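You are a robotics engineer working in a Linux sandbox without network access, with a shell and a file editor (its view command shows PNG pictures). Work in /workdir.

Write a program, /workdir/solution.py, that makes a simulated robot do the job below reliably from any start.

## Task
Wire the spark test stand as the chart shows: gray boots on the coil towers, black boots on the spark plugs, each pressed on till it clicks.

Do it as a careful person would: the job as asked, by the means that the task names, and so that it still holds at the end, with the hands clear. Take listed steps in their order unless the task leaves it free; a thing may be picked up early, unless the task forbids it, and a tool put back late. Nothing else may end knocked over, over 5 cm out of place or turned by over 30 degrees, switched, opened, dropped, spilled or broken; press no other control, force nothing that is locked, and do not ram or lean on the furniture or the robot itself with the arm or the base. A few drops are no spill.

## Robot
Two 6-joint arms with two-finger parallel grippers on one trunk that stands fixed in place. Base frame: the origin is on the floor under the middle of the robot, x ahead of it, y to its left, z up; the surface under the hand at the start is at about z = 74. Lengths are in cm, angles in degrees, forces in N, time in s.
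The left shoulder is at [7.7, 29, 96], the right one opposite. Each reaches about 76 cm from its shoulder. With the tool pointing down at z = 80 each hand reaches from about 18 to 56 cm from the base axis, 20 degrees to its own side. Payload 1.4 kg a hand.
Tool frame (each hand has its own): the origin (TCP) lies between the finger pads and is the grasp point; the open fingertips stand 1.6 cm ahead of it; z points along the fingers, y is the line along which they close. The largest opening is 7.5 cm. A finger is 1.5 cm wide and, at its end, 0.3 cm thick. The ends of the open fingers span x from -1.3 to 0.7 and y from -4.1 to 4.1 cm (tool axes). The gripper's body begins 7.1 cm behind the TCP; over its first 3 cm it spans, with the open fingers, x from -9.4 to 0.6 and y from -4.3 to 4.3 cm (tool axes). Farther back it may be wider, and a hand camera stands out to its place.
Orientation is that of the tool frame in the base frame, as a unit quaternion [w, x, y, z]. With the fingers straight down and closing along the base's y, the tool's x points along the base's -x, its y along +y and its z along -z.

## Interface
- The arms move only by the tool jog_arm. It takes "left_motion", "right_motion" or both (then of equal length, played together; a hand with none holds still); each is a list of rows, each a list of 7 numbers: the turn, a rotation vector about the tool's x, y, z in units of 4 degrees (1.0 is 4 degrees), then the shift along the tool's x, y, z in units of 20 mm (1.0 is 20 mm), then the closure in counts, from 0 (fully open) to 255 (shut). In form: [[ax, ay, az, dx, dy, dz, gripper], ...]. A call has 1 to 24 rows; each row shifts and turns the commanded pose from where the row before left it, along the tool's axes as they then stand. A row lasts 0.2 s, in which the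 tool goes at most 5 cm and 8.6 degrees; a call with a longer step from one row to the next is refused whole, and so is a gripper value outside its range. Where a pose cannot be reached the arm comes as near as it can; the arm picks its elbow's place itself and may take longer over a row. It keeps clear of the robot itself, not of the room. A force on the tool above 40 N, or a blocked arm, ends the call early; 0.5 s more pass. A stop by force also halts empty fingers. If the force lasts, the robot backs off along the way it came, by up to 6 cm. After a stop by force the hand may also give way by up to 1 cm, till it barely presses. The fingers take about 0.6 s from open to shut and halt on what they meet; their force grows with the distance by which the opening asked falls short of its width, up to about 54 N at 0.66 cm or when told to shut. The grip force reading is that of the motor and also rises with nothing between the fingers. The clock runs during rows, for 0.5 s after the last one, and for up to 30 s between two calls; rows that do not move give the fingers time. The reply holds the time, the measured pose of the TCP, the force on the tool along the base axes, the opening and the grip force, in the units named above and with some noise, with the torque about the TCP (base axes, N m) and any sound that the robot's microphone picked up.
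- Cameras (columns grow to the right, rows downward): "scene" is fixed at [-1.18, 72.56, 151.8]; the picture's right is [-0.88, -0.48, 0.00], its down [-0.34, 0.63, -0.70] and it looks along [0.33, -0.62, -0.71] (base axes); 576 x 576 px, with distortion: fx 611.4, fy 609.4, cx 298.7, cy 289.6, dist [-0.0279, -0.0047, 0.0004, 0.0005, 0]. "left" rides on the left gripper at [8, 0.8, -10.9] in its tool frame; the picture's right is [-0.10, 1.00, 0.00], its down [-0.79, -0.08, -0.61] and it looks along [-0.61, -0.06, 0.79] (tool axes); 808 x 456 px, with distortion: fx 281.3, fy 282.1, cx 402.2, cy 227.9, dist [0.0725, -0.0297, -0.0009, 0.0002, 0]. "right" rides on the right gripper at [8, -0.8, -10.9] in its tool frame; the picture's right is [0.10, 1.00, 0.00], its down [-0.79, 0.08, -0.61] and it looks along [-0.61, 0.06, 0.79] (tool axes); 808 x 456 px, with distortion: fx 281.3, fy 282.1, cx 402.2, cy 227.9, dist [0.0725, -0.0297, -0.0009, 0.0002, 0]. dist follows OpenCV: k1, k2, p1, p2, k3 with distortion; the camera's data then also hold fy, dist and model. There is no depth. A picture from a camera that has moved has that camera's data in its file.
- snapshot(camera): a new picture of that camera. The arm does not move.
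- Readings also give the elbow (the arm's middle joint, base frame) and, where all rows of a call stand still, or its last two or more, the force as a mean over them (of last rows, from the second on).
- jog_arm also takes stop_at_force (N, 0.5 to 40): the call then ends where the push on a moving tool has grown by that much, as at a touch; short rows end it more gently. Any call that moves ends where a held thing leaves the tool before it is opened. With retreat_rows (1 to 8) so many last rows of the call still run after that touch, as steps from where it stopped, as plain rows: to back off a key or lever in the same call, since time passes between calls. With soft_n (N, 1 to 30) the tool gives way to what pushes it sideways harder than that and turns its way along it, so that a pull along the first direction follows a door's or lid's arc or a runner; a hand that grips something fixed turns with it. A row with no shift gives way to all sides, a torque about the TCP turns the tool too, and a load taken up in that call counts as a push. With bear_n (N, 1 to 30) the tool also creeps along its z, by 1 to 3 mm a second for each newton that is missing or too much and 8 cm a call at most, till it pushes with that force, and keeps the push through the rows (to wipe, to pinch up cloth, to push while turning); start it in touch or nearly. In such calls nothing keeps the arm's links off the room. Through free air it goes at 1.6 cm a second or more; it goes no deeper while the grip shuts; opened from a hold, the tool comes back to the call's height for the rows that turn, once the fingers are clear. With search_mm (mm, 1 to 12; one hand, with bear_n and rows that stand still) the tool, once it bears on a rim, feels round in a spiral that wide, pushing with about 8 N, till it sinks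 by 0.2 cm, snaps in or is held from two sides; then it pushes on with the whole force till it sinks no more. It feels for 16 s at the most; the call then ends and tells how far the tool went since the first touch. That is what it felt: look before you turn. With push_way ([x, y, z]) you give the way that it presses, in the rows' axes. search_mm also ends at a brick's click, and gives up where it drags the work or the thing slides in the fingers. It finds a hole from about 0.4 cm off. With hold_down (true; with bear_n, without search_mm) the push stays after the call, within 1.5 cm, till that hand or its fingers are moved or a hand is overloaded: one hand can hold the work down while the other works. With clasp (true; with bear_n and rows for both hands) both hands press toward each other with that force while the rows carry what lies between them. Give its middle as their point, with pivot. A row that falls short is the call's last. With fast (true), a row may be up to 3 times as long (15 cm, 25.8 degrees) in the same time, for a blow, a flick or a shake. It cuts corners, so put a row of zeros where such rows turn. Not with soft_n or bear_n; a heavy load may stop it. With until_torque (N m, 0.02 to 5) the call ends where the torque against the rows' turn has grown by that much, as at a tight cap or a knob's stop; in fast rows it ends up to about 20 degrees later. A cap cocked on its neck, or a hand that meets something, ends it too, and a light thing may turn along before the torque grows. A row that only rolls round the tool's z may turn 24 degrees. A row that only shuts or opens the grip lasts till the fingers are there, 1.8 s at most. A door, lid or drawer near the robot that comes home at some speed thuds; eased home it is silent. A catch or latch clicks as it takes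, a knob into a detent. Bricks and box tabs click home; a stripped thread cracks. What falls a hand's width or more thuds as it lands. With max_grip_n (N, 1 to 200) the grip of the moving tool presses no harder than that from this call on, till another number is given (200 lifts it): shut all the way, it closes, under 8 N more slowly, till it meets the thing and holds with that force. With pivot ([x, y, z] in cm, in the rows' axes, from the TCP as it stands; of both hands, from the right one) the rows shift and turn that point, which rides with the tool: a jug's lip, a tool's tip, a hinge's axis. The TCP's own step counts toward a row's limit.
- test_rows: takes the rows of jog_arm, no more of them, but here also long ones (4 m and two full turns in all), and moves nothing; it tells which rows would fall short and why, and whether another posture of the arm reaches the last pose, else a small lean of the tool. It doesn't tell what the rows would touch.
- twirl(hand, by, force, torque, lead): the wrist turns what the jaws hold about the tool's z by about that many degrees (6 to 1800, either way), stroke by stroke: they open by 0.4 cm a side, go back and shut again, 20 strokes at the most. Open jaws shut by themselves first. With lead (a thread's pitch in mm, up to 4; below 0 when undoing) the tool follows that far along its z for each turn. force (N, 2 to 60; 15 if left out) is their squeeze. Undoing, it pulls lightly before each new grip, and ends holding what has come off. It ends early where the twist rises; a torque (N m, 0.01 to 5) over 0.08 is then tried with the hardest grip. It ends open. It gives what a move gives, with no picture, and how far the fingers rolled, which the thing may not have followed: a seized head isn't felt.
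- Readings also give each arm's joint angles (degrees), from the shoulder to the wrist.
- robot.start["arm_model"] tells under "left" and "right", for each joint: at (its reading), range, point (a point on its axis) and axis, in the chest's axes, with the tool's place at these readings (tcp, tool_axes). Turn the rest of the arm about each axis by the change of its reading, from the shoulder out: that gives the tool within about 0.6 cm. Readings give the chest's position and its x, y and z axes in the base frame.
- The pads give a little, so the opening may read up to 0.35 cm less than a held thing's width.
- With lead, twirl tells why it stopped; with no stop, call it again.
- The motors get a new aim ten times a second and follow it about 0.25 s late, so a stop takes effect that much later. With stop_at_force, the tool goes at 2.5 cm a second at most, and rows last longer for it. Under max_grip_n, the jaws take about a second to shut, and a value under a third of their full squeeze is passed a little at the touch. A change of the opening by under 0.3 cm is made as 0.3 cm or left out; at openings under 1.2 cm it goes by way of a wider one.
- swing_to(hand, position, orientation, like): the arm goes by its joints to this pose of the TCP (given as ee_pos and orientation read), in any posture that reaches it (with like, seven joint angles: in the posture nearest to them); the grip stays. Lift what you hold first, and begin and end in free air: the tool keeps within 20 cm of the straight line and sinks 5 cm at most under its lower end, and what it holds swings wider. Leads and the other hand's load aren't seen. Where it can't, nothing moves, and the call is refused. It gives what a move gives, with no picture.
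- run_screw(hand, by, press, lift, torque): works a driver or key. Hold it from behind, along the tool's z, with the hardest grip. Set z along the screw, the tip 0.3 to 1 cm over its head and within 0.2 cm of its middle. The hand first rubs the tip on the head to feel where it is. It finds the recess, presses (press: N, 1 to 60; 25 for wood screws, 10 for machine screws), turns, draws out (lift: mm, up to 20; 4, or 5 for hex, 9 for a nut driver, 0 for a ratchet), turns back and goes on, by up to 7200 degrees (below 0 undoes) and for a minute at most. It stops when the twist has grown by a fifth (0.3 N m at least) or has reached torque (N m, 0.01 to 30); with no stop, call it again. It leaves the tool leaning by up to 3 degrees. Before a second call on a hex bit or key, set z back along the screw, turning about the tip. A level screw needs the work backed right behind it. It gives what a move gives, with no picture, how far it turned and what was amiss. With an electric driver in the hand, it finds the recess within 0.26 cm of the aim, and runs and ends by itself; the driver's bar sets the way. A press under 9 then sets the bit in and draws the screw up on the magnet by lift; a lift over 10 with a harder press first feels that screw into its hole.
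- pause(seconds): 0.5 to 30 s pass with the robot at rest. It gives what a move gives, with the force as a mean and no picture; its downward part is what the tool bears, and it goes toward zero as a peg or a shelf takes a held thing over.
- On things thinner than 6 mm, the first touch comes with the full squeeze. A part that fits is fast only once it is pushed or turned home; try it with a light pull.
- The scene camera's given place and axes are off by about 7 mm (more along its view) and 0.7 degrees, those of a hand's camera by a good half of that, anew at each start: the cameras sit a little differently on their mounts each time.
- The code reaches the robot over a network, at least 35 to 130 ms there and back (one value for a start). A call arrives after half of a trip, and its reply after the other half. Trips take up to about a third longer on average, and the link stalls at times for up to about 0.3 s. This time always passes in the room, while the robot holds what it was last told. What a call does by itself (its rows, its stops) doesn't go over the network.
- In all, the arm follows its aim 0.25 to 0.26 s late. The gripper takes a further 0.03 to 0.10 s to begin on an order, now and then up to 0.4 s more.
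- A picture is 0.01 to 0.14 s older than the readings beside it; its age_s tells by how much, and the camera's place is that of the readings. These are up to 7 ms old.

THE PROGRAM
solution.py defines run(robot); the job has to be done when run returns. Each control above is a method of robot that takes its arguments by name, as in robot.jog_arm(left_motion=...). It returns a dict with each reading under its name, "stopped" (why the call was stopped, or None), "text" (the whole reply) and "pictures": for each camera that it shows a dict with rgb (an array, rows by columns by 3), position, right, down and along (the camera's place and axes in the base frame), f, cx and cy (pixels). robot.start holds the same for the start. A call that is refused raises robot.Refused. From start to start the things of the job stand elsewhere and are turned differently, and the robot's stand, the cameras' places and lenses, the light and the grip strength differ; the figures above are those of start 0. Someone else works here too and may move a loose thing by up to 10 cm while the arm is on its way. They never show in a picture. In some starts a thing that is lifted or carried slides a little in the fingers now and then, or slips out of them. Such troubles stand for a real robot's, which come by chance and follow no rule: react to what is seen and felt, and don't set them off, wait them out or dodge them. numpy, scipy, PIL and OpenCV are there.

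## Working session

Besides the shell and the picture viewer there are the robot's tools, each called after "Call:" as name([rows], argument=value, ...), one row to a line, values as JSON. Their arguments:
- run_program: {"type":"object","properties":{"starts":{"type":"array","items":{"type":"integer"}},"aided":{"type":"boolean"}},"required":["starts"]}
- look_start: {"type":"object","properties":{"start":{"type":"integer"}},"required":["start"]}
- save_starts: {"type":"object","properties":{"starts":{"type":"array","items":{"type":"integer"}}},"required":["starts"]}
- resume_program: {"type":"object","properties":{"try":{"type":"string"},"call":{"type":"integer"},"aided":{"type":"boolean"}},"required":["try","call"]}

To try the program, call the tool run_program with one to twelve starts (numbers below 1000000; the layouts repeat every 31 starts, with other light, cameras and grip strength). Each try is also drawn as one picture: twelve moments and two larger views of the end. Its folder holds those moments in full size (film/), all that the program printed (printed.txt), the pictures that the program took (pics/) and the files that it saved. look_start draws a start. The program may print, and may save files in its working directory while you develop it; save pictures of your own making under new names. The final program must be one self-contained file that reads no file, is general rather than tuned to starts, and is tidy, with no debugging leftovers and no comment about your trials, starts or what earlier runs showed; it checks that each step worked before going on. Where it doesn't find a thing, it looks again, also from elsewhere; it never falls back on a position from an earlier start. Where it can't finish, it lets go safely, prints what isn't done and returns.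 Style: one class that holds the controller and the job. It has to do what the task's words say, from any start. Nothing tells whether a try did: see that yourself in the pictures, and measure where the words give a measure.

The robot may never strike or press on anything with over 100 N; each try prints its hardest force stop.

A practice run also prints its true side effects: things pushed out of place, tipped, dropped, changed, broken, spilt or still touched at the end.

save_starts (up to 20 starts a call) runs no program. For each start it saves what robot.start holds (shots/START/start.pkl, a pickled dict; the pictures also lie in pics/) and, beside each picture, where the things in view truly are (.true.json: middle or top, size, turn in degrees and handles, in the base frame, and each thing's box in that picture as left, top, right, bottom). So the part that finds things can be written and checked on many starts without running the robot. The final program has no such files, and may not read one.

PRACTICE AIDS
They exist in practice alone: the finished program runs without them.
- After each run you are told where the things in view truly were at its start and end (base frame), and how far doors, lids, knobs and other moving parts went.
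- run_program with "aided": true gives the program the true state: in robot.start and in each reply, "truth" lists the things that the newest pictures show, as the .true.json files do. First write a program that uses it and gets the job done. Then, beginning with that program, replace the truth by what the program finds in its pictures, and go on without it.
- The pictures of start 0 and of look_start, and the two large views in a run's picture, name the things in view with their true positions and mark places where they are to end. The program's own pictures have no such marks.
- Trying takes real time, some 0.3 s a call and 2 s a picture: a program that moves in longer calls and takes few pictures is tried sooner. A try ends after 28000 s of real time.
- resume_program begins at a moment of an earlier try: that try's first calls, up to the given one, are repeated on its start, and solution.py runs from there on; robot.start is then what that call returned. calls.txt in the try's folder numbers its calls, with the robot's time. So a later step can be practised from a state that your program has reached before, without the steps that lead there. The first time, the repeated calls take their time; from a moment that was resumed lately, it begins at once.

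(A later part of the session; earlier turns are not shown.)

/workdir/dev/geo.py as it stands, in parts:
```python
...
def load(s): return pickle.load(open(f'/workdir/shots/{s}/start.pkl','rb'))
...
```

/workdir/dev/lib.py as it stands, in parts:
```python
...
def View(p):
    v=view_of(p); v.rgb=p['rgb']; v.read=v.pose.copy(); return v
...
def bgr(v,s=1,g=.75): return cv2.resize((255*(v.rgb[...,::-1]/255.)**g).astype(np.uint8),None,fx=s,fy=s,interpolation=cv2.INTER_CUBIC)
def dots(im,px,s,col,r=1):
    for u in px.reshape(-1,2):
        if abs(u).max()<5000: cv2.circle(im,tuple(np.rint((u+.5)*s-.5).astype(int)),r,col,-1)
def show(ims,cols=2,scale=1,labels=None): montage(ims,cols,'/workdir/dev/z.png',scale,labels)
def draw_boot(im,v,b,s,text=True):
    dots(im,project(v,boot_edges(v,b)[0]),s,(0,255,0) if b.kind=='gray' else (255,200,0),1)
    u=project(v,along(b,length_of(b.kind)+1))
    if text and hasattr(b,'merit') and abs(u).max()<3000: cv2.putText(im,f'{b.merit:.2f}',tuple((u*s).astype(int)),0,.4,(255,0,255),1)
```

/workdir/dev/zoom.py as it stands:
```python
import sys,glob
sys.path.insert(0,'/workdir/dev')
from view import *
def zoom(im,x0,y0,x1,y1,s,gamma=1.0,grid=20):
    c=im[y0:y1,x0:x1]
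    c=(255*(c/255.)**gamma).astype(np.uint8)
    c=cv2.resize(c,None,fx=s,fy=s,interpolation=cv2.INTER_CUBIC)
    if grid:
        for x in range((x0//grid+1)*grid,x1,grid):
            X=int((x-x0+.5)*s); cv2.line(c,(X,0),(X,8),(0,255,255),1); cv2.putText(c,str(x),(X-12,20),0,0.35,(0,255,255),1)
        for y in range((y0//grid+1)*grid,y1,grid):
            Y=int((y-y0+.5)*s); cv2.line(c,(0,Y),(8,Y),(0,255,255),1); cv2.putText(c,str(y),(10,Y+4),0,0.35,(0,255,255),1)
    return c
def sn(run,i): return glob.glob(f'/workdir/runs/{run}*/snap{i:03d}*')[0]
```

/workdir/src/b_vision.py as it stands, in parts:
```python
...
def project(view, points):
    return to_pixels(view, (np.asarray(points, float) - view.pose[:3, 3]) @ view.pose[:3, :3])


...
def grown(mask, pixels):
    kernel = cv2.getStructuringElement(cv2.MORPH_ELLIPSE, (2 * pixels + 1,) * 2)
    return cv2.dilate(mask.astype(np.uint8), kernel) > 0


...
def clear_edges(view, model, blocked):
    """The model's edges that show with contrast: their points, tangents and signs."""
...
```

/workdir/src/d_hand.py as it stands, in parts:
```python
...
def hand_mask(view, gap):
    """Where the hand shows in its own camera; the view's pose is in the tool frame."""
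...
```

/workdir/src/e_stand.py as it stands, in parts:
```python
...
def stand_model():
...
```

Call:
run_program(starts=[0,3,6,9])

```text
start 0: the program ran to its end; ended at 133 s after 87 calls; force stops 0; side effects: none; picture: runs/015_start0/film.png
truly, at the start (base frame, cm): red ignition lead middle [35.6, 47.1, 74.8]; gray boot middle [29.0, 37.8, 75.0], turned 159.0 degrees; black boot middle [41.0, 36.8, 75.0], turned -153.0 degrees; red ignition lead middle [23.7, -25.0, 74.5]; gray boot middle [28.2, -15.9, 75.0], turned -18.0 degrees; black boot middle [31.8, -18.2, 74.9], turned 16.0 degrees; red ignition lead middle [33.8, 34.5, 74.5]; gray boot middle [29.6, 25.3, 75.0], turned 8.0 degrees; black boot middle [33.9, 23.9, 74.9], turned 2.0 degrees; red ignition lead middle [34.1, -30.3, 74.8]; gray boot middle [34.5, -20.2, 75.1], turned -85.0 degrees; black boot middle [30.1, -20.6, 76.1], turned -91.0 degrees; red ignition lead middle [42.6, 41.7, 74.5]; gray boot middle [45.4, 32.1, 75.1], turned 102.0 degrees; black boot middle [49.4, 33.7, 74.9], turned -158.0 degrees; red ignition lead middle [44.9, -23.4, 74.5]
truly, at the end (base frame, cm): red ignition lead middle [35.6, 47.1, 74.8]; gray boot middle [29.0, 37.8, 75.0], turned 159.0 degrees; black boot middle [41.0, 36.8, 75.0], turned -153.0 degrees; red ignition lead middle [23.7, -25.0, 74.5]; gray boot middle [28.2, -15.9, 75.0], turned -18.0 degrees; black boot middle [31.8, -18.2, 74.9], turned 16.0 degrees; red ignition lead middle [30.4, 3.8, 83.4]; gray boot middle [34.4, 8.6, 76.1], turned 15.0 degrees; black boot middle [41.0, 6.8, 84.4], turned 145.0 degrees; red ignition lead middle [34.1, -30.3, 74.8]; gray boot middle [34.5, -20.2, 75.1], turned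 -85.0 degrees; black boot middle [30.1, -20.6, 76.1], turned -91.0 degrees; red ignition lead middle [42.6, 41.7, 74.5]; gray boot middle [45.4, 32.1, 75.1], turned 102.0 degrees; black boot middle [49.4, 33.7, 74.9], turned -158.0 degrees; red ignition lead middle [44.9, -23.4, 74.5]
ove
    super().move(lead, post)
    ~~~~~~~~~~~~^^^^^^^^^^^^
  File "solution.py", line 1283, in move
    rolled = self.pick(boot, source, post, depth)
  File "solution.py", line 1189, in pick
    raise RuntimeError("the boot isn't where it was seen")
RuntimeError: the boot isn't where it was seen

op 2 t 132.9 real 243 {'A': 1.3, '5': 1.4}

start 3: the program ran to its end; ended at 84 s after 50 calls; force stops 0; side effects: none; picture: runs/015_start3/film.png
truly, at the start (base frame, cm): red ignition lead middle [22.9, 21.6, 74.5]; gray boot middle [18.2, 12.7, 75.0], turned 11.0 degrees; black boot middle [22.3, 11.0, 74.9], turned 163.0 degrees; red ignition lead middle [32.1, -48.2, 74.5]; gray boot middle [24.2, -42.1, 75.0], turned 44.0 degrees; black boot middle [27.5, -38.5, 74.9], turned 55.0 degrees; red ignition lead middle [26.6, 12.2, 74.5]; gray boot middle [24.8, 2.1, 75.1], turned 51.0 degrees; black boot middle [29.3, 2.2, 74.9], turned 136.0 degrees; red ignition lead middle [41.6, -43.1, 74.9]; gray boot middle [36.2, -35.1, 75.0], turned -140.0 degrees; black boot middle [37.8, -33.6, 74.9], turned -144.0 degrees; red ignition lead middle [54.5, 17.3, 74.5]; gray boot middle [49.8, 8.4, 75.0], turned 46.0 degrees; black boot middle [53.9, 6.7, 74.9], turned -10.0 degrees; red ignition lead middle [51.3, -39.2, 74.5]
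truly, at the end (base frame, cm): red ignition lead middle [22.9, 21.5, 74.5]; gray boot middle [18.1, 12.6, 75.0], turned 164.0 degrees; black boot middle [22.3, 11.0, 74.9], turned -15.0 degrees; red ignition lead middle [32.1, -48.2, 74.5]; gray boot middle [24.2, -42.1, 75.0], turned 44.0 degrees; black boot middle [27.5, -38.5, 74.9], turned 55.0 degrees; red ignition lead middle [20.9, 6.1, 76.4]; gray boot middle [30.3, 3.0, 77.8], turned 176.0 degrees; black boot middle [28.4, 0.3, 75.1], turned -84.0 degrees; red ignition lead middle [41.6, -43.1, 74.9]; gray boot middle [36.2, -35.1, 75.0], turned -140.0 degrees; black boot middle [37.8, -33.6, 74.9], turned -144.0 degrees; red ignition lead middle [54.5, 17.3, 74.5]; gray boot middle [49.8, 8.4, 75.0], turned 46.0 degrees; black boot middle [53.9, 6.7, 74.9], turned -10.0 degrees; red ignition lead middle [51.3, -39.2, 74.5]
self.find_gray(post, depth) if kind == "gray" else self.find_black(lead)
                                                              ~~~~~~~~~~~~~~~^^^^^^
  File "solution.py", line 1173, in find_black
    raise RuntimeError("the black boot wasn't found")
RuntimeError: the black boot wasn't found

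op 1 t 83.8 real 160 {'A': 1.0}

start 6: the program ran to its end; ended at 377 s after 287 calls; force stops 0; side effects: ht lead b is still touched; picture: runs/015_start6/film.png
truly, at the start (base frame, cm): red ignition lead middle [26.2, 24.0, 74.5]; gray boot middle [27.8, 14.1, 75.0], turned -160.0 degrees; black boot middle [32.1, 15.3, 74.9], turned -160.0 degrees; red ignition lead middle [38.5, -30.2, 74.5]; gray boot middle [31.9, -22.5, 75.0], turned 46.0 degrees; black boot middle [35.5, -20.0, 74.9], turned 64.0 degrees; red ignition lead middle [43.8, 32.1, 74.5]; gray boot middle [40.6, 22.6, 75.0], turned 20.0 degrees; black boot middle [44.9, 21.6, 74.9], turned 100.0 degrees; red ignition lead middle [46.7, -41.2, 74.5]; gray boot middle [44.3, -31.6, 75.0], turned 4.0 degrees; black boot middle [47.5, -30.6, 74.9], turned 107.0 degrees; red ignition lead middle [53.5, 27.7, 74.5]; gray boot middle [51.4, 17.8, 75.0], turned 26.0 degrees; black boot middle [55.8, 17.3, 74.9], turned 107.0 degrees; red ignition lead middle [60.2, -33.6, 74.5]
truly, at the end (base frame, cm): red ignition lead middle [32.3, -0.6, 79.2]; gray boot middle [40.2, 7.8, 77.8], turned -75.0 degrees; black boot middle [41.0, -7.0, 83.3], turned 113.0 degrees; red ignition lead middle [38.5, -30.2, 74.5]; gray boot middle [31.9, -22.5, 75.0], turned 46.0 degrees; black boot middle [35.5, -20.0, 74.9], turned 64.0 degrees; red ignition lead middle [43.8, 32.1, 74.5]; gray boot middle [40.6, 22.6, 75.0], turned 20.0 degrees; black boot middle [44.9, 21.6, 74.9], turned 100.0 degrees; red ignition lead middle [46.7, -41.2, 74.5]; gray boot middle [44.3, -31.6, 75.0], turned 4.0 degrees; black boot middle [47.5, -30.6, 74.9], turned 107.0 degrees; red ignition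 lead middle [53.5, 27.7, 74.5]; gray boot middle [51.4, 17.8, 75.0], turned 26.0 degrees; black boot middle [55.8, 17.3, 74.9], turned 107.0 degrees; red ignition lead middle [60.2, -33.6, 74.5]
^^^^^^
  File "solution.py", line 1290, in move
    self.put(post, home, low=bool(source) and kind == "gray")
    ~~~~~~~~^^^^^^^^^^^^^^^^^^^^^^^^^^^^^^^^^^^^^^^^^^^^^^^^^
  File "solution.py", line 1270, in put
    raise RuntimeError("the boot wouldn't go on")
RuntimeError: the boot wouldn't go on

op 1 t 376.7 real 855 {'A': 0.8}

start 9: the program ran to its end; ended at 322 s after 279 calls; force stops 4, the hardest at 42 N; side effects: ht lead a is still touched; picture: runs/015_start9/film.png
truly, at the start (base frame, cm): red ignition lead middle [33.1, 27.9, 74.5]; gray boot middle [35.1, 18.0, 75.0], turned 50.0 degrees; black boot middle [39.3, 19.4, 74.9], turned 130.0 degrees; red ignition lead middle [37.6, -30.6, 76.3]; gray boot middle [35.3, -21.2, 75.1], turned 11.0 degrees; black boot middle [37.1, -20.3, 75.4], turned 2.0 degrees; red ignition lead middle [50.5, 38.9, 74.5]; gray boot middle [47.1, 29.4, 75.0], turned 19.0 degrees; black boot middle [51.4, 28.4, 74.9], turned 100.0 degrees; red ignition lead middle [40.9, -23.0, 74.5]; gray boot middle [38.9, -13.0, 75.0], turned 32.0 degrees; black boot middle [43.3, -12.7, 74.9], turned 32.0 degrees; red ignition lead middle [61.7, 33.3, 74.5]; gray boot middle [60.8, 23.2, 75.0], turned 32.0 degrees; black boot middle [65.3, 23.3, 74.9], turned 117.0 degrees; red ignition lead middle [55.6, -28.8, 74.5]
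truly, at the end (base frame, cm): gray boot middle [33.4, 18.9, 75.0], turned 156.0 degrees; black boot middle [38.9, 19.8, 74.9], turned -167.0 degrees; red ignition lead middle [37.6, -30.6, 76.3]; gray boot middle [35.3, -21.2, 75.1], turned 11.0 degrees; black boot middle [37.1, -20.3, 75.4], turned 2.0 degrees; red ignition lead middle [32.1, 5.7, 74.7]; gray boot middle [41.7, 5.8, 76.4], turned 139.0 degrees; black boot middle [41.0, 1.0, 75.1], turned -38.0 degrees; red ignition lead middle [40.9, -23.0, 74.5]; gray boot middle [38.9, -13.0, 75.0], turned 32.0 degrees; black boot middle [43.3, -12.7, 74.9], turned 32.0 degrees; red ignition lead middle [61.7, 33.3, 74.5]; black boot middle [65.3, 23.3, 74.9], turned 117.0 degrees; red ignition lead middle [55.6, -28.8, 74.5]; gray boot middle [50.2, -20.2, 75.0], turned 37.0 degrees; black boot middle [54.2, -18.3, 74.9], turned 45.0 degrees
^^^^^^
  File "solution.py", line 1290, in move
    self.put(post, home, low=bool(source) and kind == "gray")
    ~~~~~~~~^^^^^^^^^^^^^^^^^^^^^^^^^^^^^^^^^^^^^^^^^^^^^^^^^
  File "solution.py", line 1270, in put
    raise RuntimeError("the boot wouldn't go on")
RuntimeError: the boot wouldn't go on

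op 2 t 322.2 real 699 {'5': 1.4}
```

```bash
cd /workdir/runs; sed -n '/== op 0/,$p' 015_start0/log.txt | cut -c1-200 | grep -v '^  File\|^    [~^]' | head -100
```

```text
== op 0 D->A c10 t21 real 28
    travel c11 t22 r [-15.2  -59.23  26.95] y-56 l-1 p-3 err [ 0.01 -0.04  0.04] q [-58.   5.  92.  80.  90.  -0.]
    travel c13 t29 l [-2.52 25.42 15.23] y-90 l0 p-0 err [-0.12 -0.06 -0.07] q [  1.   7. 119.  58.  92. -88.]
    look 5 c14 l share 0.92 at [-2.69 25.14 15.18] y-90 l-0 p0 corr [-0.05 -0.21  0.02] [-0.28  0.28 -0.07] gap 3.21 cpu 1.8
    travel c15 t35 l [16.48 25.42 15.23] y-90 l0 p-0 err [-0.01 -0.08  0.02] q [  1.  50.  53.  80.  92. -88.]
    look 6 c16 l share 0.94 at [16.28 25.1  15.08] y-90 l-0 p0 corr [-0.18 -0.23 -0.17] [-0.09  0.07 -0.13] gap 3.21 cpu 1.7
    loose g[-7.26 28.9   0.9 ] yaw-113 up-2 m1.04; b[22.96 14.01  0.84] yaw-68 up-2 m1.04; b[-2.25 14.95  0.81] yaw-102 up-1 m1.04; b[13.28 24.74  0.85] yaw-62 up-1 m1.04; g[-6.64 16.37  1.04] yaw-101
    plan g[-7.26 28.9   0.9 ] yaw-113 up-2 m1.04 -> left cost 1.87 grip [1.88 0.27 1.06] y0 l-14 p1 cpu 0.8
    plan g[-6.64 16.37  1.04] yaw-101 up0 m0.98 -> left cost 0.05 grip [2.23 0.   0.79] y-0 l0 p18 cpu 0.8
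    plan g[ 9.24 23.08  0.88] yaw-60 up-1 m0.96 -> left cost 0.28 grip [1.72 0.   0.89] y-0 l0 p27 cpu 0.9
    plan g[18.74 12.85  0.98] yaw-70 up-1 m0.90 -> left cost 0.05 grip [2.23 0.   0.79] y-0 l0 p18 cpu 0.9
    plan g[-6.64 16.37  1.04] yaw-101 up0 m0.98 -> left cost 0.05 grip [2.23 0.   0.79] y-0 l0 p18 cpu 1.0
    travel c17 t46 l [-6.66 16.28  6.83] y-101 l0 p18 err [-0.04  0.09  0.2 ] q [  9.   9. 136.  39.  74. -91.]
    look 7 c18 l share 0.76 at [-6.82 16.28  7.14] y-101 l-0 p18 corr [-0.12 -0.09  0.11] [-0.02  0.09 -0.  ] gap 3.21 cpu 1.8
    plan g[-6.6  16.37  1.14] yaw-102 up-0 m1.04 -> left cost 0.00 grip [2.34 0.   0.63] y-0 l0 p14 cpu 0.3
    reach c19 [-6.65 16.13  3.97] y-102 l0 p14 [0.04 0.07 0.1 ] F [3.4, 0.2, -1.0]
    look 8 c20 l share 0.73 at [-6.64 16.23  4.06] y-102 l-0 p14 corr [-0.03  0.03 -0.02] [-0.12  0.1   0.22] gap 3.21 cpu 1.4
    reach c21 [-6.63 16.14  1.79] y-102 l0 p13 [0.03 0.03 0.1 ] F [-0.7, 0.3, 2.2]
    look 9 c22 l share 0.80 at [-6.6  16.19  1.84] y-102 l0 p14 corr [-0.    0.02 -0.05] [-0.13 -0.19 -0.06] gap 3.21 cpu 1.4
    boot g[-6.52 16.45  1.15] yaw-101 up-1 m1.04
    squeeze 14 gap 1.55 8.8
    reach c24 [-6.6  16.22  5.8 ] y-102 l0 p14 [-0.   -0.02 -0.09] F [-0.3, 0.1, -2.0]
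    look 10 c25 l share 0.77 at [-6.61 16.18  5.75] y-102 l0 p14 corr [-0.01 -0.02  0.05] [ 0.2   0.17 -0.03] gap 1.55 cpu 1.4
    held m0.75 fits 1 grip [2.16 0.01 0.68] y0 l-0 p16 fresh [2.16 0.01 0.68] y0 l-0 p16 mouth [-7.05 14.23  4.97]
    travel c27 t60 l [-3.34 14.01  7.44] y0 l-0 p16 err [ 0.01 -0.11 -0.05] q [ 15.  11. 133.  23.  97.  16.]
    look 11 c28 l share 0.88 at [-3.4  14.07  7.51] y0 l0 p17 corr [-0.07  0.18  0.12] [ 0.08 -0.04  0.  ] gap 1.55 cpu 1.6
    held m1.04 fits 1 grip [ 2.1  -0.02  0.99] y0 l-0 p25 fresh [ 2.1  -0.02  0.99] y0 l-0 p25 mouth [-1.47 14.09  6.23]
    reach c32 [-2.7  13.98  4.75] y0 l-0 p25 [-0.14 -0.12 -0.18] [-0.03  0.05 -0.06] [0.17 0.02 0.11] [-0.1   0.04  0.02] F [3.8, -1.5, -1.9]
    look 12 c33 l share 0.87 at [-2.85 14.01  4.76] y0 l-0 p25 corr [-0.05 -0.01 -0.01] [-0.05 -0.06 -0.08] gap 1.97 cpu 1.5
    held m0.94 fits 1 grip [ 1.76 -0.14  1.33] y-2 l1 p30 fresh [ 1.76 -0.14  1.33] y-2 l1 p30 mouth [-0.55 14.21  3.2 ]
    reach c34 [-3.04 13.86  5.09] y-2 l1 p30 [-0.01  0.04 -0.05] F [2.6, 0.3, -1.2]
    look 13 c35 l share 0.88 at [-3.03 13.97  5.05] y-2 l1 p30 corr [0.03 0.07 0.01] [-0.1   0.    0.06] gap 1.97 cpu 1.3
    held m0.90 fits 1 grip [1.79 0.02 1.5 ] y1 l-1 p39 fresh [1.79 0.02 1.5 ] y1 l-1 p39 mouth [-0.86 13.88  3.21]
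    reach c37 [-3.01 14.02  5.26] y1 l-1 p39 [-0.09  0.05 -0.01] [-0.06 -0.02  0.01] F [1.7, -0.6, -1.2]
    look 14 c38 l share 0.85 at [-3.07 13.99  5.27] y1 l-1 p39 corr [-0.   -0.02  0.  ] [ 0.05 -0.02 -0.04] gap 1.97 cpu 1.7
    held m0.90 fits 1 grip [ 1.6  -0.1   1.67] y-1 l1 p43 fresh [ 1.6  -0.1   1.67] y-1 l1 p43 mouth [-0.61 14.11  3.4 ]
    boot g[0.77 0.08 1.56] yaw179 up43 m0.90
    squeeze 200 gap 1.93 53.4
    slide A 1.3
      c40 mouth [-0.26  0.03 -0.02] ax [ 0.11 -0.19] F [0.8, -0.8, -0.2] lag [ 0.21 -0.07  0.12] trim [ 0.13 -0.08  0.07 -0.46  0.29  0.1 ] gap 1.93
      c41 mouth [ 0.08  0.05 -0.01] ax [0.11 0.19] F [-0.6, 0.2, 0.3] lag [ 0.2  -0.11  0.18] trim [ 0.2  -0.08  0.12 -0.58  0.37  0.07] gap 1.93
      c42 mouth [0.42 0.06 0.01] ax [0.26 0.45] F [-2.3, -1.0, 0.5] lag [ 0.24 -0.14  0.2 ] trim [ 0.25 -0.09  0.02 -0.38  0.39  0.06] gap 1.93
      c43 mouth [0.83 0.02 0.09] ax [0.25 0.46] F [-2.8, -0.3, 1.1] lag [ 0.21 -0.12  0.13] trim [ 0.24 -0.11 -0.16 -0.01  0.29 -0.  ] gap 1.93
      c44 mouth [1.16 0.06 0.03] ax [-0.11 -0.01] F [-2.9, -0.4, 1.5] lag [ 0.27 -0.18  0.15] trim [ 0.18 -0.03 -0.31  0.21  0.15 -0.09] gap 1.93
      c45 mouth [ 1.26 -0.03 -0.06] ax [-0.27 -0.63] F [-15.0, 0.4, 17.2] lag [ 0.52 -0.13  0.2 ] trim [ 0.26  0.02 -0.33  0.2   0.23 -0.  ] gap 1.93
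      c46 mouth [ 1.37 -0.12 -0.08] ax [-0.26 -0.38] F [-13.8, -1.2, 17.9] lag [ 0.77 -0.08  0.41] trim [ 0.29 -0.02 -0.08 -0.26  0.33  0.09] gap 1.93
      c47 mouth [ 1.33 -0.28 -0.1 ] ax [-0.46 -0.49] F [-8.5, -0.3, 12.0] lag [0.03 0.14 0.01] trim [ 0.27 -0.1   0.06 -0.45  0.45  0.11] gap 1.93
    reach c49 [-1.15 13.7  10.27] y-1 l0 p43 [ 0.1  -0.16  0.04] F [0.2, 0.2, -2.2]
== op 1 D->5 c49 t82 real 146
    travel c50 t86 l [-2.85 20.48 11.48] y-0 l0 p-0 err [0.26 0.07 0.01] q [  2.  19. 112.  51.  93.   3.]
    look 15 c51 l share 0.81 at [-2.55 20.68 11.55] y0 l1 p1 corr [0.04 0.14 0.06] [ 0.18 -0.11  0.13] gap 3.23 cpu 1.4
    loose b[-3.26 18.17  0.89] yaw11 up-0 m1.04; g[-3.11 11.7   1.05] yaw2 up-1 m1.01; b[ 4.86 27.89  0.83] yaw-76 up-3 m0.95; g[-6.8  28.85  1.14] yaw-100 up1 m0.64
    plan b[-3.26 18.17  0.89] yaw11 up-0 m1.04 -> left cost 0.08 grip [3.02 0.   0.88] y-0 l0 p5 cpu 0.6
    travel c53 t92 l [-2.82 18.26  6.77] y11 l0 p5 err [ 0.32 -0.05  0.17] q [  5.  20. 122.  35.  94.  16.]
    look 16 c54 l share 0.81 at [-2.55 18.4   6.99] y10 l0 p6 corr [-0.06  0.19  0.05] [ 0.12 -0.17  0.23] gap 2.94 cpu 1.3
    plan b[-3.32 18.17  0.92] yaw11 up-2 m1.03 -> left cost 0.07 grip [2.98 0.   0.86] y-0 l0 p8 cpu 0.4
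    reach c56 [-2.85 18.26  3.97] y11 l0 p6 [ 0.27 -0.11  0.13] [-0.02  0.03 -0.05] F [2.6, 0.1, -2.0]
    look 17 c57 l share 0.81 at [-2.93 18.16  3.91] y11 l0 p7 corr [-0.06 -0.13 -0.01] [ 0.03  0.09 -0.2 ] gap 2.94 cpu 1.8
    reach c59 [-3.03 18.21  2.01] y11 l0 p7 [-0.01  0.07 -0.15] [-0.03  0.   -0.09] F [0.1, 0.1, -1.0]
    look 18 c60 l share 0.92 at [-3.04 18.29  1.9 ] y11 l0 p7 corr [ 0.02  0.08 -0.03] [ 0.03 -0.2   0.16] gap 2.94 cpu 1.3
    boot b[-3.48 18.13  1.12] yaw11 up-2 m1.04
    squeeze 14 gap 1.66 12.6
    reach c62 [-2.92 18.31  5.95] y11 l0 p7 [-0.11  0.03 -0.17] F [-0.8, 0.2, -2.0]
    look 19 c63 l share 0.81 at [-3.03 18.32  5.81] y11 l-0 p7 corr [ 0.   -0.02  0.03] [-0.01  0.02 -0.07] gap 1.66 cpu 1.4
    held m1.04 fits 2 grip [ 3.04 -0.01  0.85] y-0 l0 p10 fresh [ 3.06 -0.01  0.83] y-0 l0 p10 mouth [-0.99 18.73  4.85]
    travel c64 t106 l [ 2.47 -2.01 14.2 ] y-0 l0 p10 err [-0.07  0.03  0.13] q [34. 33. 83. 58. 98. 34.]
    look 20 c65 l share 0.82 at [ 2.4  -1.98 14.15] y-1 l0 p10 corr [-0.    0.   -0.18] [ 0.02  0.15 -0.13] gap 1.66 cpu 2.0
    held m0.90 fits 2 grip [ 3.04 -0.01  0.86] y-0 l0 p10 fresh [ 3.04 -0.01  0.86] y-0 l0 p10 mouth [ 4.52 -1.98 13.28]
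    reach c68 [ 3.17 -2.01 11.21] y-0 l0 p10 [-0.07  0.04  0.11] [-0.03  0.02 -0.08] [ 0.05 -0.02 -0.03] F [-3.4, 2.2, 0.1]
    look 21 c69 l share 0.78 at [ 3.17 -2.02 11.18] y-0 l0 p10 corr [-0.05  0.01  0.  ] [ 0.01 -0.1   0.01] gap 1.66 cpu 1.6
    held m0.88 fits 2 grip [ 3.05 -0.02  0.86] y-0 l0 p10 fresh [ 3.06 -0.02  0.86] y-0 l0 p10 mouth [ 5.3  -1.99 10.31]
    boot b[0.61 0.02 0.77] yaw180 up10 m0.88
    squeeze 200 gap 1.62 49.2
    slide 5 1.5
      c71 mouth [-0.29 -0.06 -0.02] ax [0.13 0.15] F [-3.7, 2.1, 0.2] lag [0.03 0.03 0.05] trim [ 0.04 -0.01 -0.06 -0.06  0.07 -0.12] gap 1.62
      c72 mouth [ 0.08 -0.02 -0.01] ax [0.13 0.28] F [-3.0, 1.9, 0.1] lag [0.05 0.02 0.06] trim [ 0.01  0.03 -0.14  0.05  0.06 -0.2 ] gap 1.62
      c73 mouth [ 0.5  -0.02  0.06] ax [0.13 0.3 ] F [-3.5, 2.3, -0.5] lag [0.02 0.02 0.  ] trim [-0.01  0.12 -0.31  0.23  0.02 -0.27] gap 1.62
      c74 mouth [0.62 0.06 0.05] ax [-0.25 -0.49] F [-3.7, 3.0, -0.7] lag [ 0.29 -0.05 -0.05] trim [-0.03  0.24 -0.46  0.38 -0.03 -0.34] gap 1.62
      c75 mouth [0.7  0.06 0.04] ax [-0.04 -0.72] F [-4.7, 1.9, 1.3] lag [ 0.65 -0.12 -0.08] trim [-0.04  0.02 -0.02 -0.1  -0.09 -0.23] gap 1.62
      c76 mouth [0.79 0.08 0.04] ax [ 0.16 -0.37] F [-4.3, 1.1, 1.4] lag [ 0.97 -0.21 -0.06] trim [ 0.   -0.26  0.51 -0.68 -0.05 -0.18] gap 1.62
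      c77 mouth [0.87 0.08 0.07] ax [ 0.3  -0.38] F [-6.5, 1.1, 0.0] lag [ 1.3  -0.27 -0.1 ] trim [ 0.05 -0.37  0.73 -0.95 -0.03 -0.2 ] gap 1.62
      c78 mouth [0.93 0.05 0.05] ax [0.37 0.09] F [-1.4, -1.7, 2.9] lag [ 1.77 -0.39  0.05] trim [ 0.07 -0.51  0.8  -1.34 -0.08 -0.29] gap 1.62
      c79 mouth [0.98 0.05 0.08] ax [0.51 0.08] F [-6.5, 2.1, 0.9] lag [ 2.11 -0.44  0.03] trim [ 0.08 -0.46  0.75 -1.33 -0.12 -0.42] gap 1.62
      c80 mouth [1.09 0.08 0.05] ax [0.51 0.08] F [-12.8, 4.0, -0.1] lag [ 2.39 -0.52  0.07] trim [ 0.06 -0.44  0.8  -1.44 -0.25 -0.63] gap 1.62
      c81 mouth [1.59 0.05 0.1 ] ax [0.71 0.78] F [-2.2, -0.1, 0.7] lag [ 2.4  -0.56  0.09] trim [ 0.05 -0.42  0.8  -1.51 -0.37 -0.83] gap 1.62
      c82 mouth [1.44 0.03 0.11] ax [0.6  0.32] F [-3.0, 1.4, -1.8] lag [ 0.14  0.02 -0.03] trim [ 0.01 -0.12  0.36 -1.13 -0.58 -1.13] gap 1.62
    reach c84 [ 5.27 -2.03 16.32] y1 l-0 p11 [ 0.21 -0.21 -0.29] F [1.3, -1.5, -1.1]
== op 2 D->D c84 t126 real 233
    plan g[-0.77 14.    3.76] yaw0 up0 m0.00 -> left cost 0.14 grip [2.11 0.   0.43] y-0 l0 p38 cpu 1.6
    travel c86 t133 l [-0.76 14.    9.19] y-0 l0 p38 err [ 0.17 -0.31  0.23] q [ 18.   0. 147.  -2. 102.  14.]
    look 22 c87 l share 0.89 at [-0.58 13.79  9.52] y-1 l0 p39 corr [0.01 0.1  0.1 ] [ 0.04 -0.14  0.07] gap 3.21 cpu 1.9
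Traceback (most recent call last):
RuntimeError: the boot isn't where it was seen
```

View /workdir/runs/015_start0/film.png

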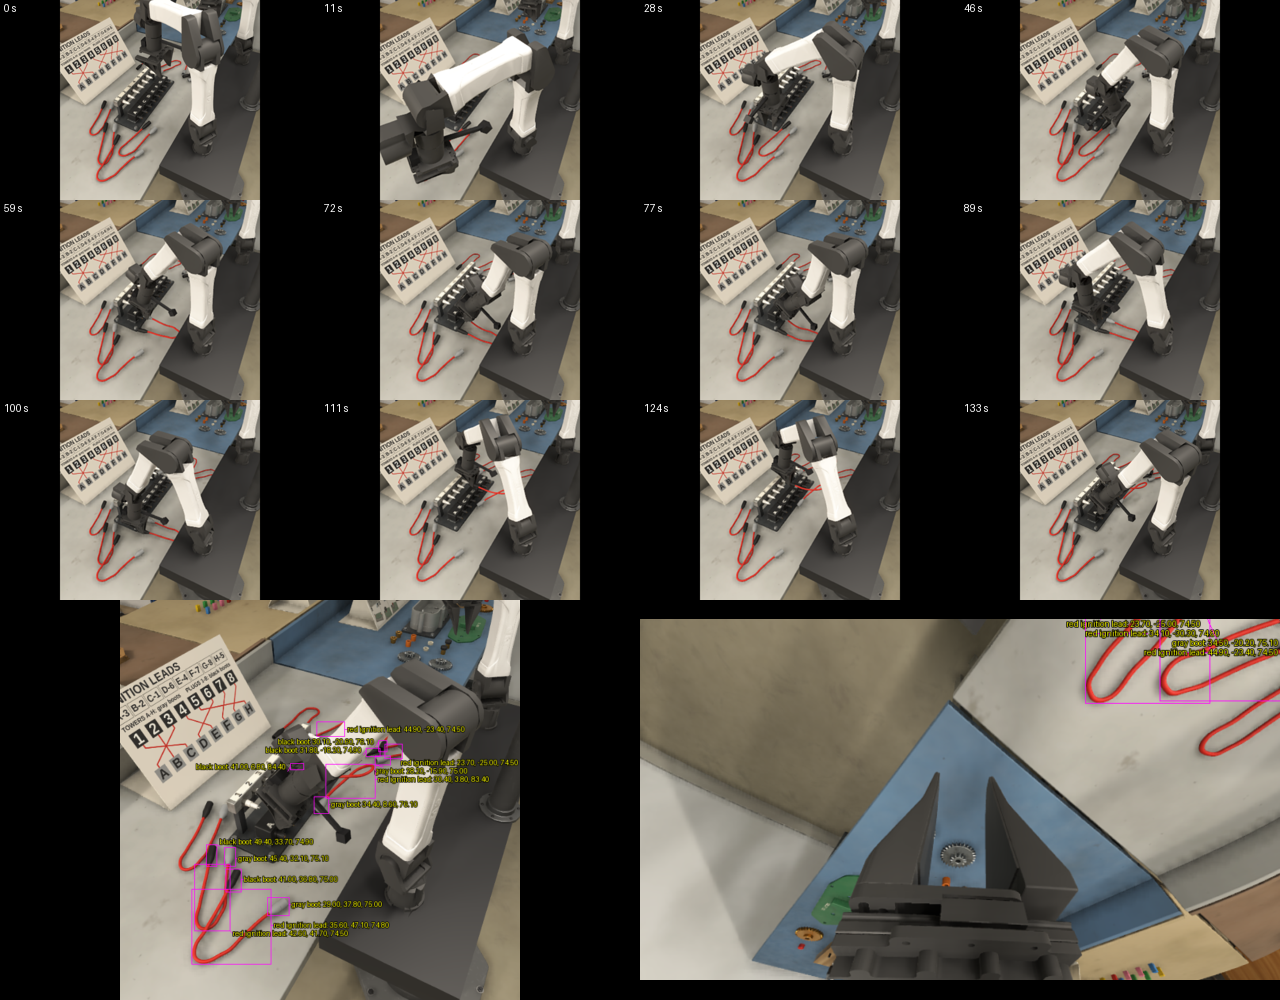

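```bash
cd /workdir/dev; cat > vv.py <<'E'
# vv.py run start n,n,n [z|f] [cols]
from lib import *
def loadv(run,s,n):
    d=pickle.load(open(f'/workdir/runs/{int(run):03d}_start{s}/v{n:03d}.pkl','rb')); p=dict(d['pic']); p['rgb']=cv2.imdecode(p['rgb'],1)
    v=View(p); v.pose=d['mount']; v.hidden=grown(hand_mask(v,d['gap']),1); v.pose=d['pose']; return v,d
def ids(a): return [k for x in a.split(',') for k in (range(int(x.split('-')[0]),int(x.split('-')[-1])+1))]
if __name__=='__main__':
    mode=sys.argv[4] if len(sys.argv)>4 else 'z'; ims=[]; N=ids(sys.argv[3])
    for n in N:
        v,d=loadv(sys.argv[1],sys.argv[2],n); sc={'z':2.2,'f':1,'m':1.3,'s':.66}[mode]; im=bgr(v,sc,.7)
        if mode in 'fm':
            try: dots(im,project(v,clear_edges(v,stand_model(),v.hidden|v.red)[0]),sc,(0,255,255),0)
            except Exception: pass
        for b in d['loose']: draw_boot(im,v,b,sc)
        for pose,b0,b in d['fits'][-1:]:
            v.pose=pose; draw_boot(im,v,b,sc,False)
        if mode=='z': im=im[int(90*sc):int(270*sc),int(335*sc):int(470*sc)]
        if mode=='m': im=im[0:int(300*sc),int(230*sc):int(575*sc)]
        ims.append(im)
    show(ims,int(sys.argv[5]) if len(sys.argv)>5 else {'z':6,'f':2,'m':4,'s':3}[mode],1,N)
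E
python vv.py 15 0 9-14,18-22
```

```text
(no output)
```

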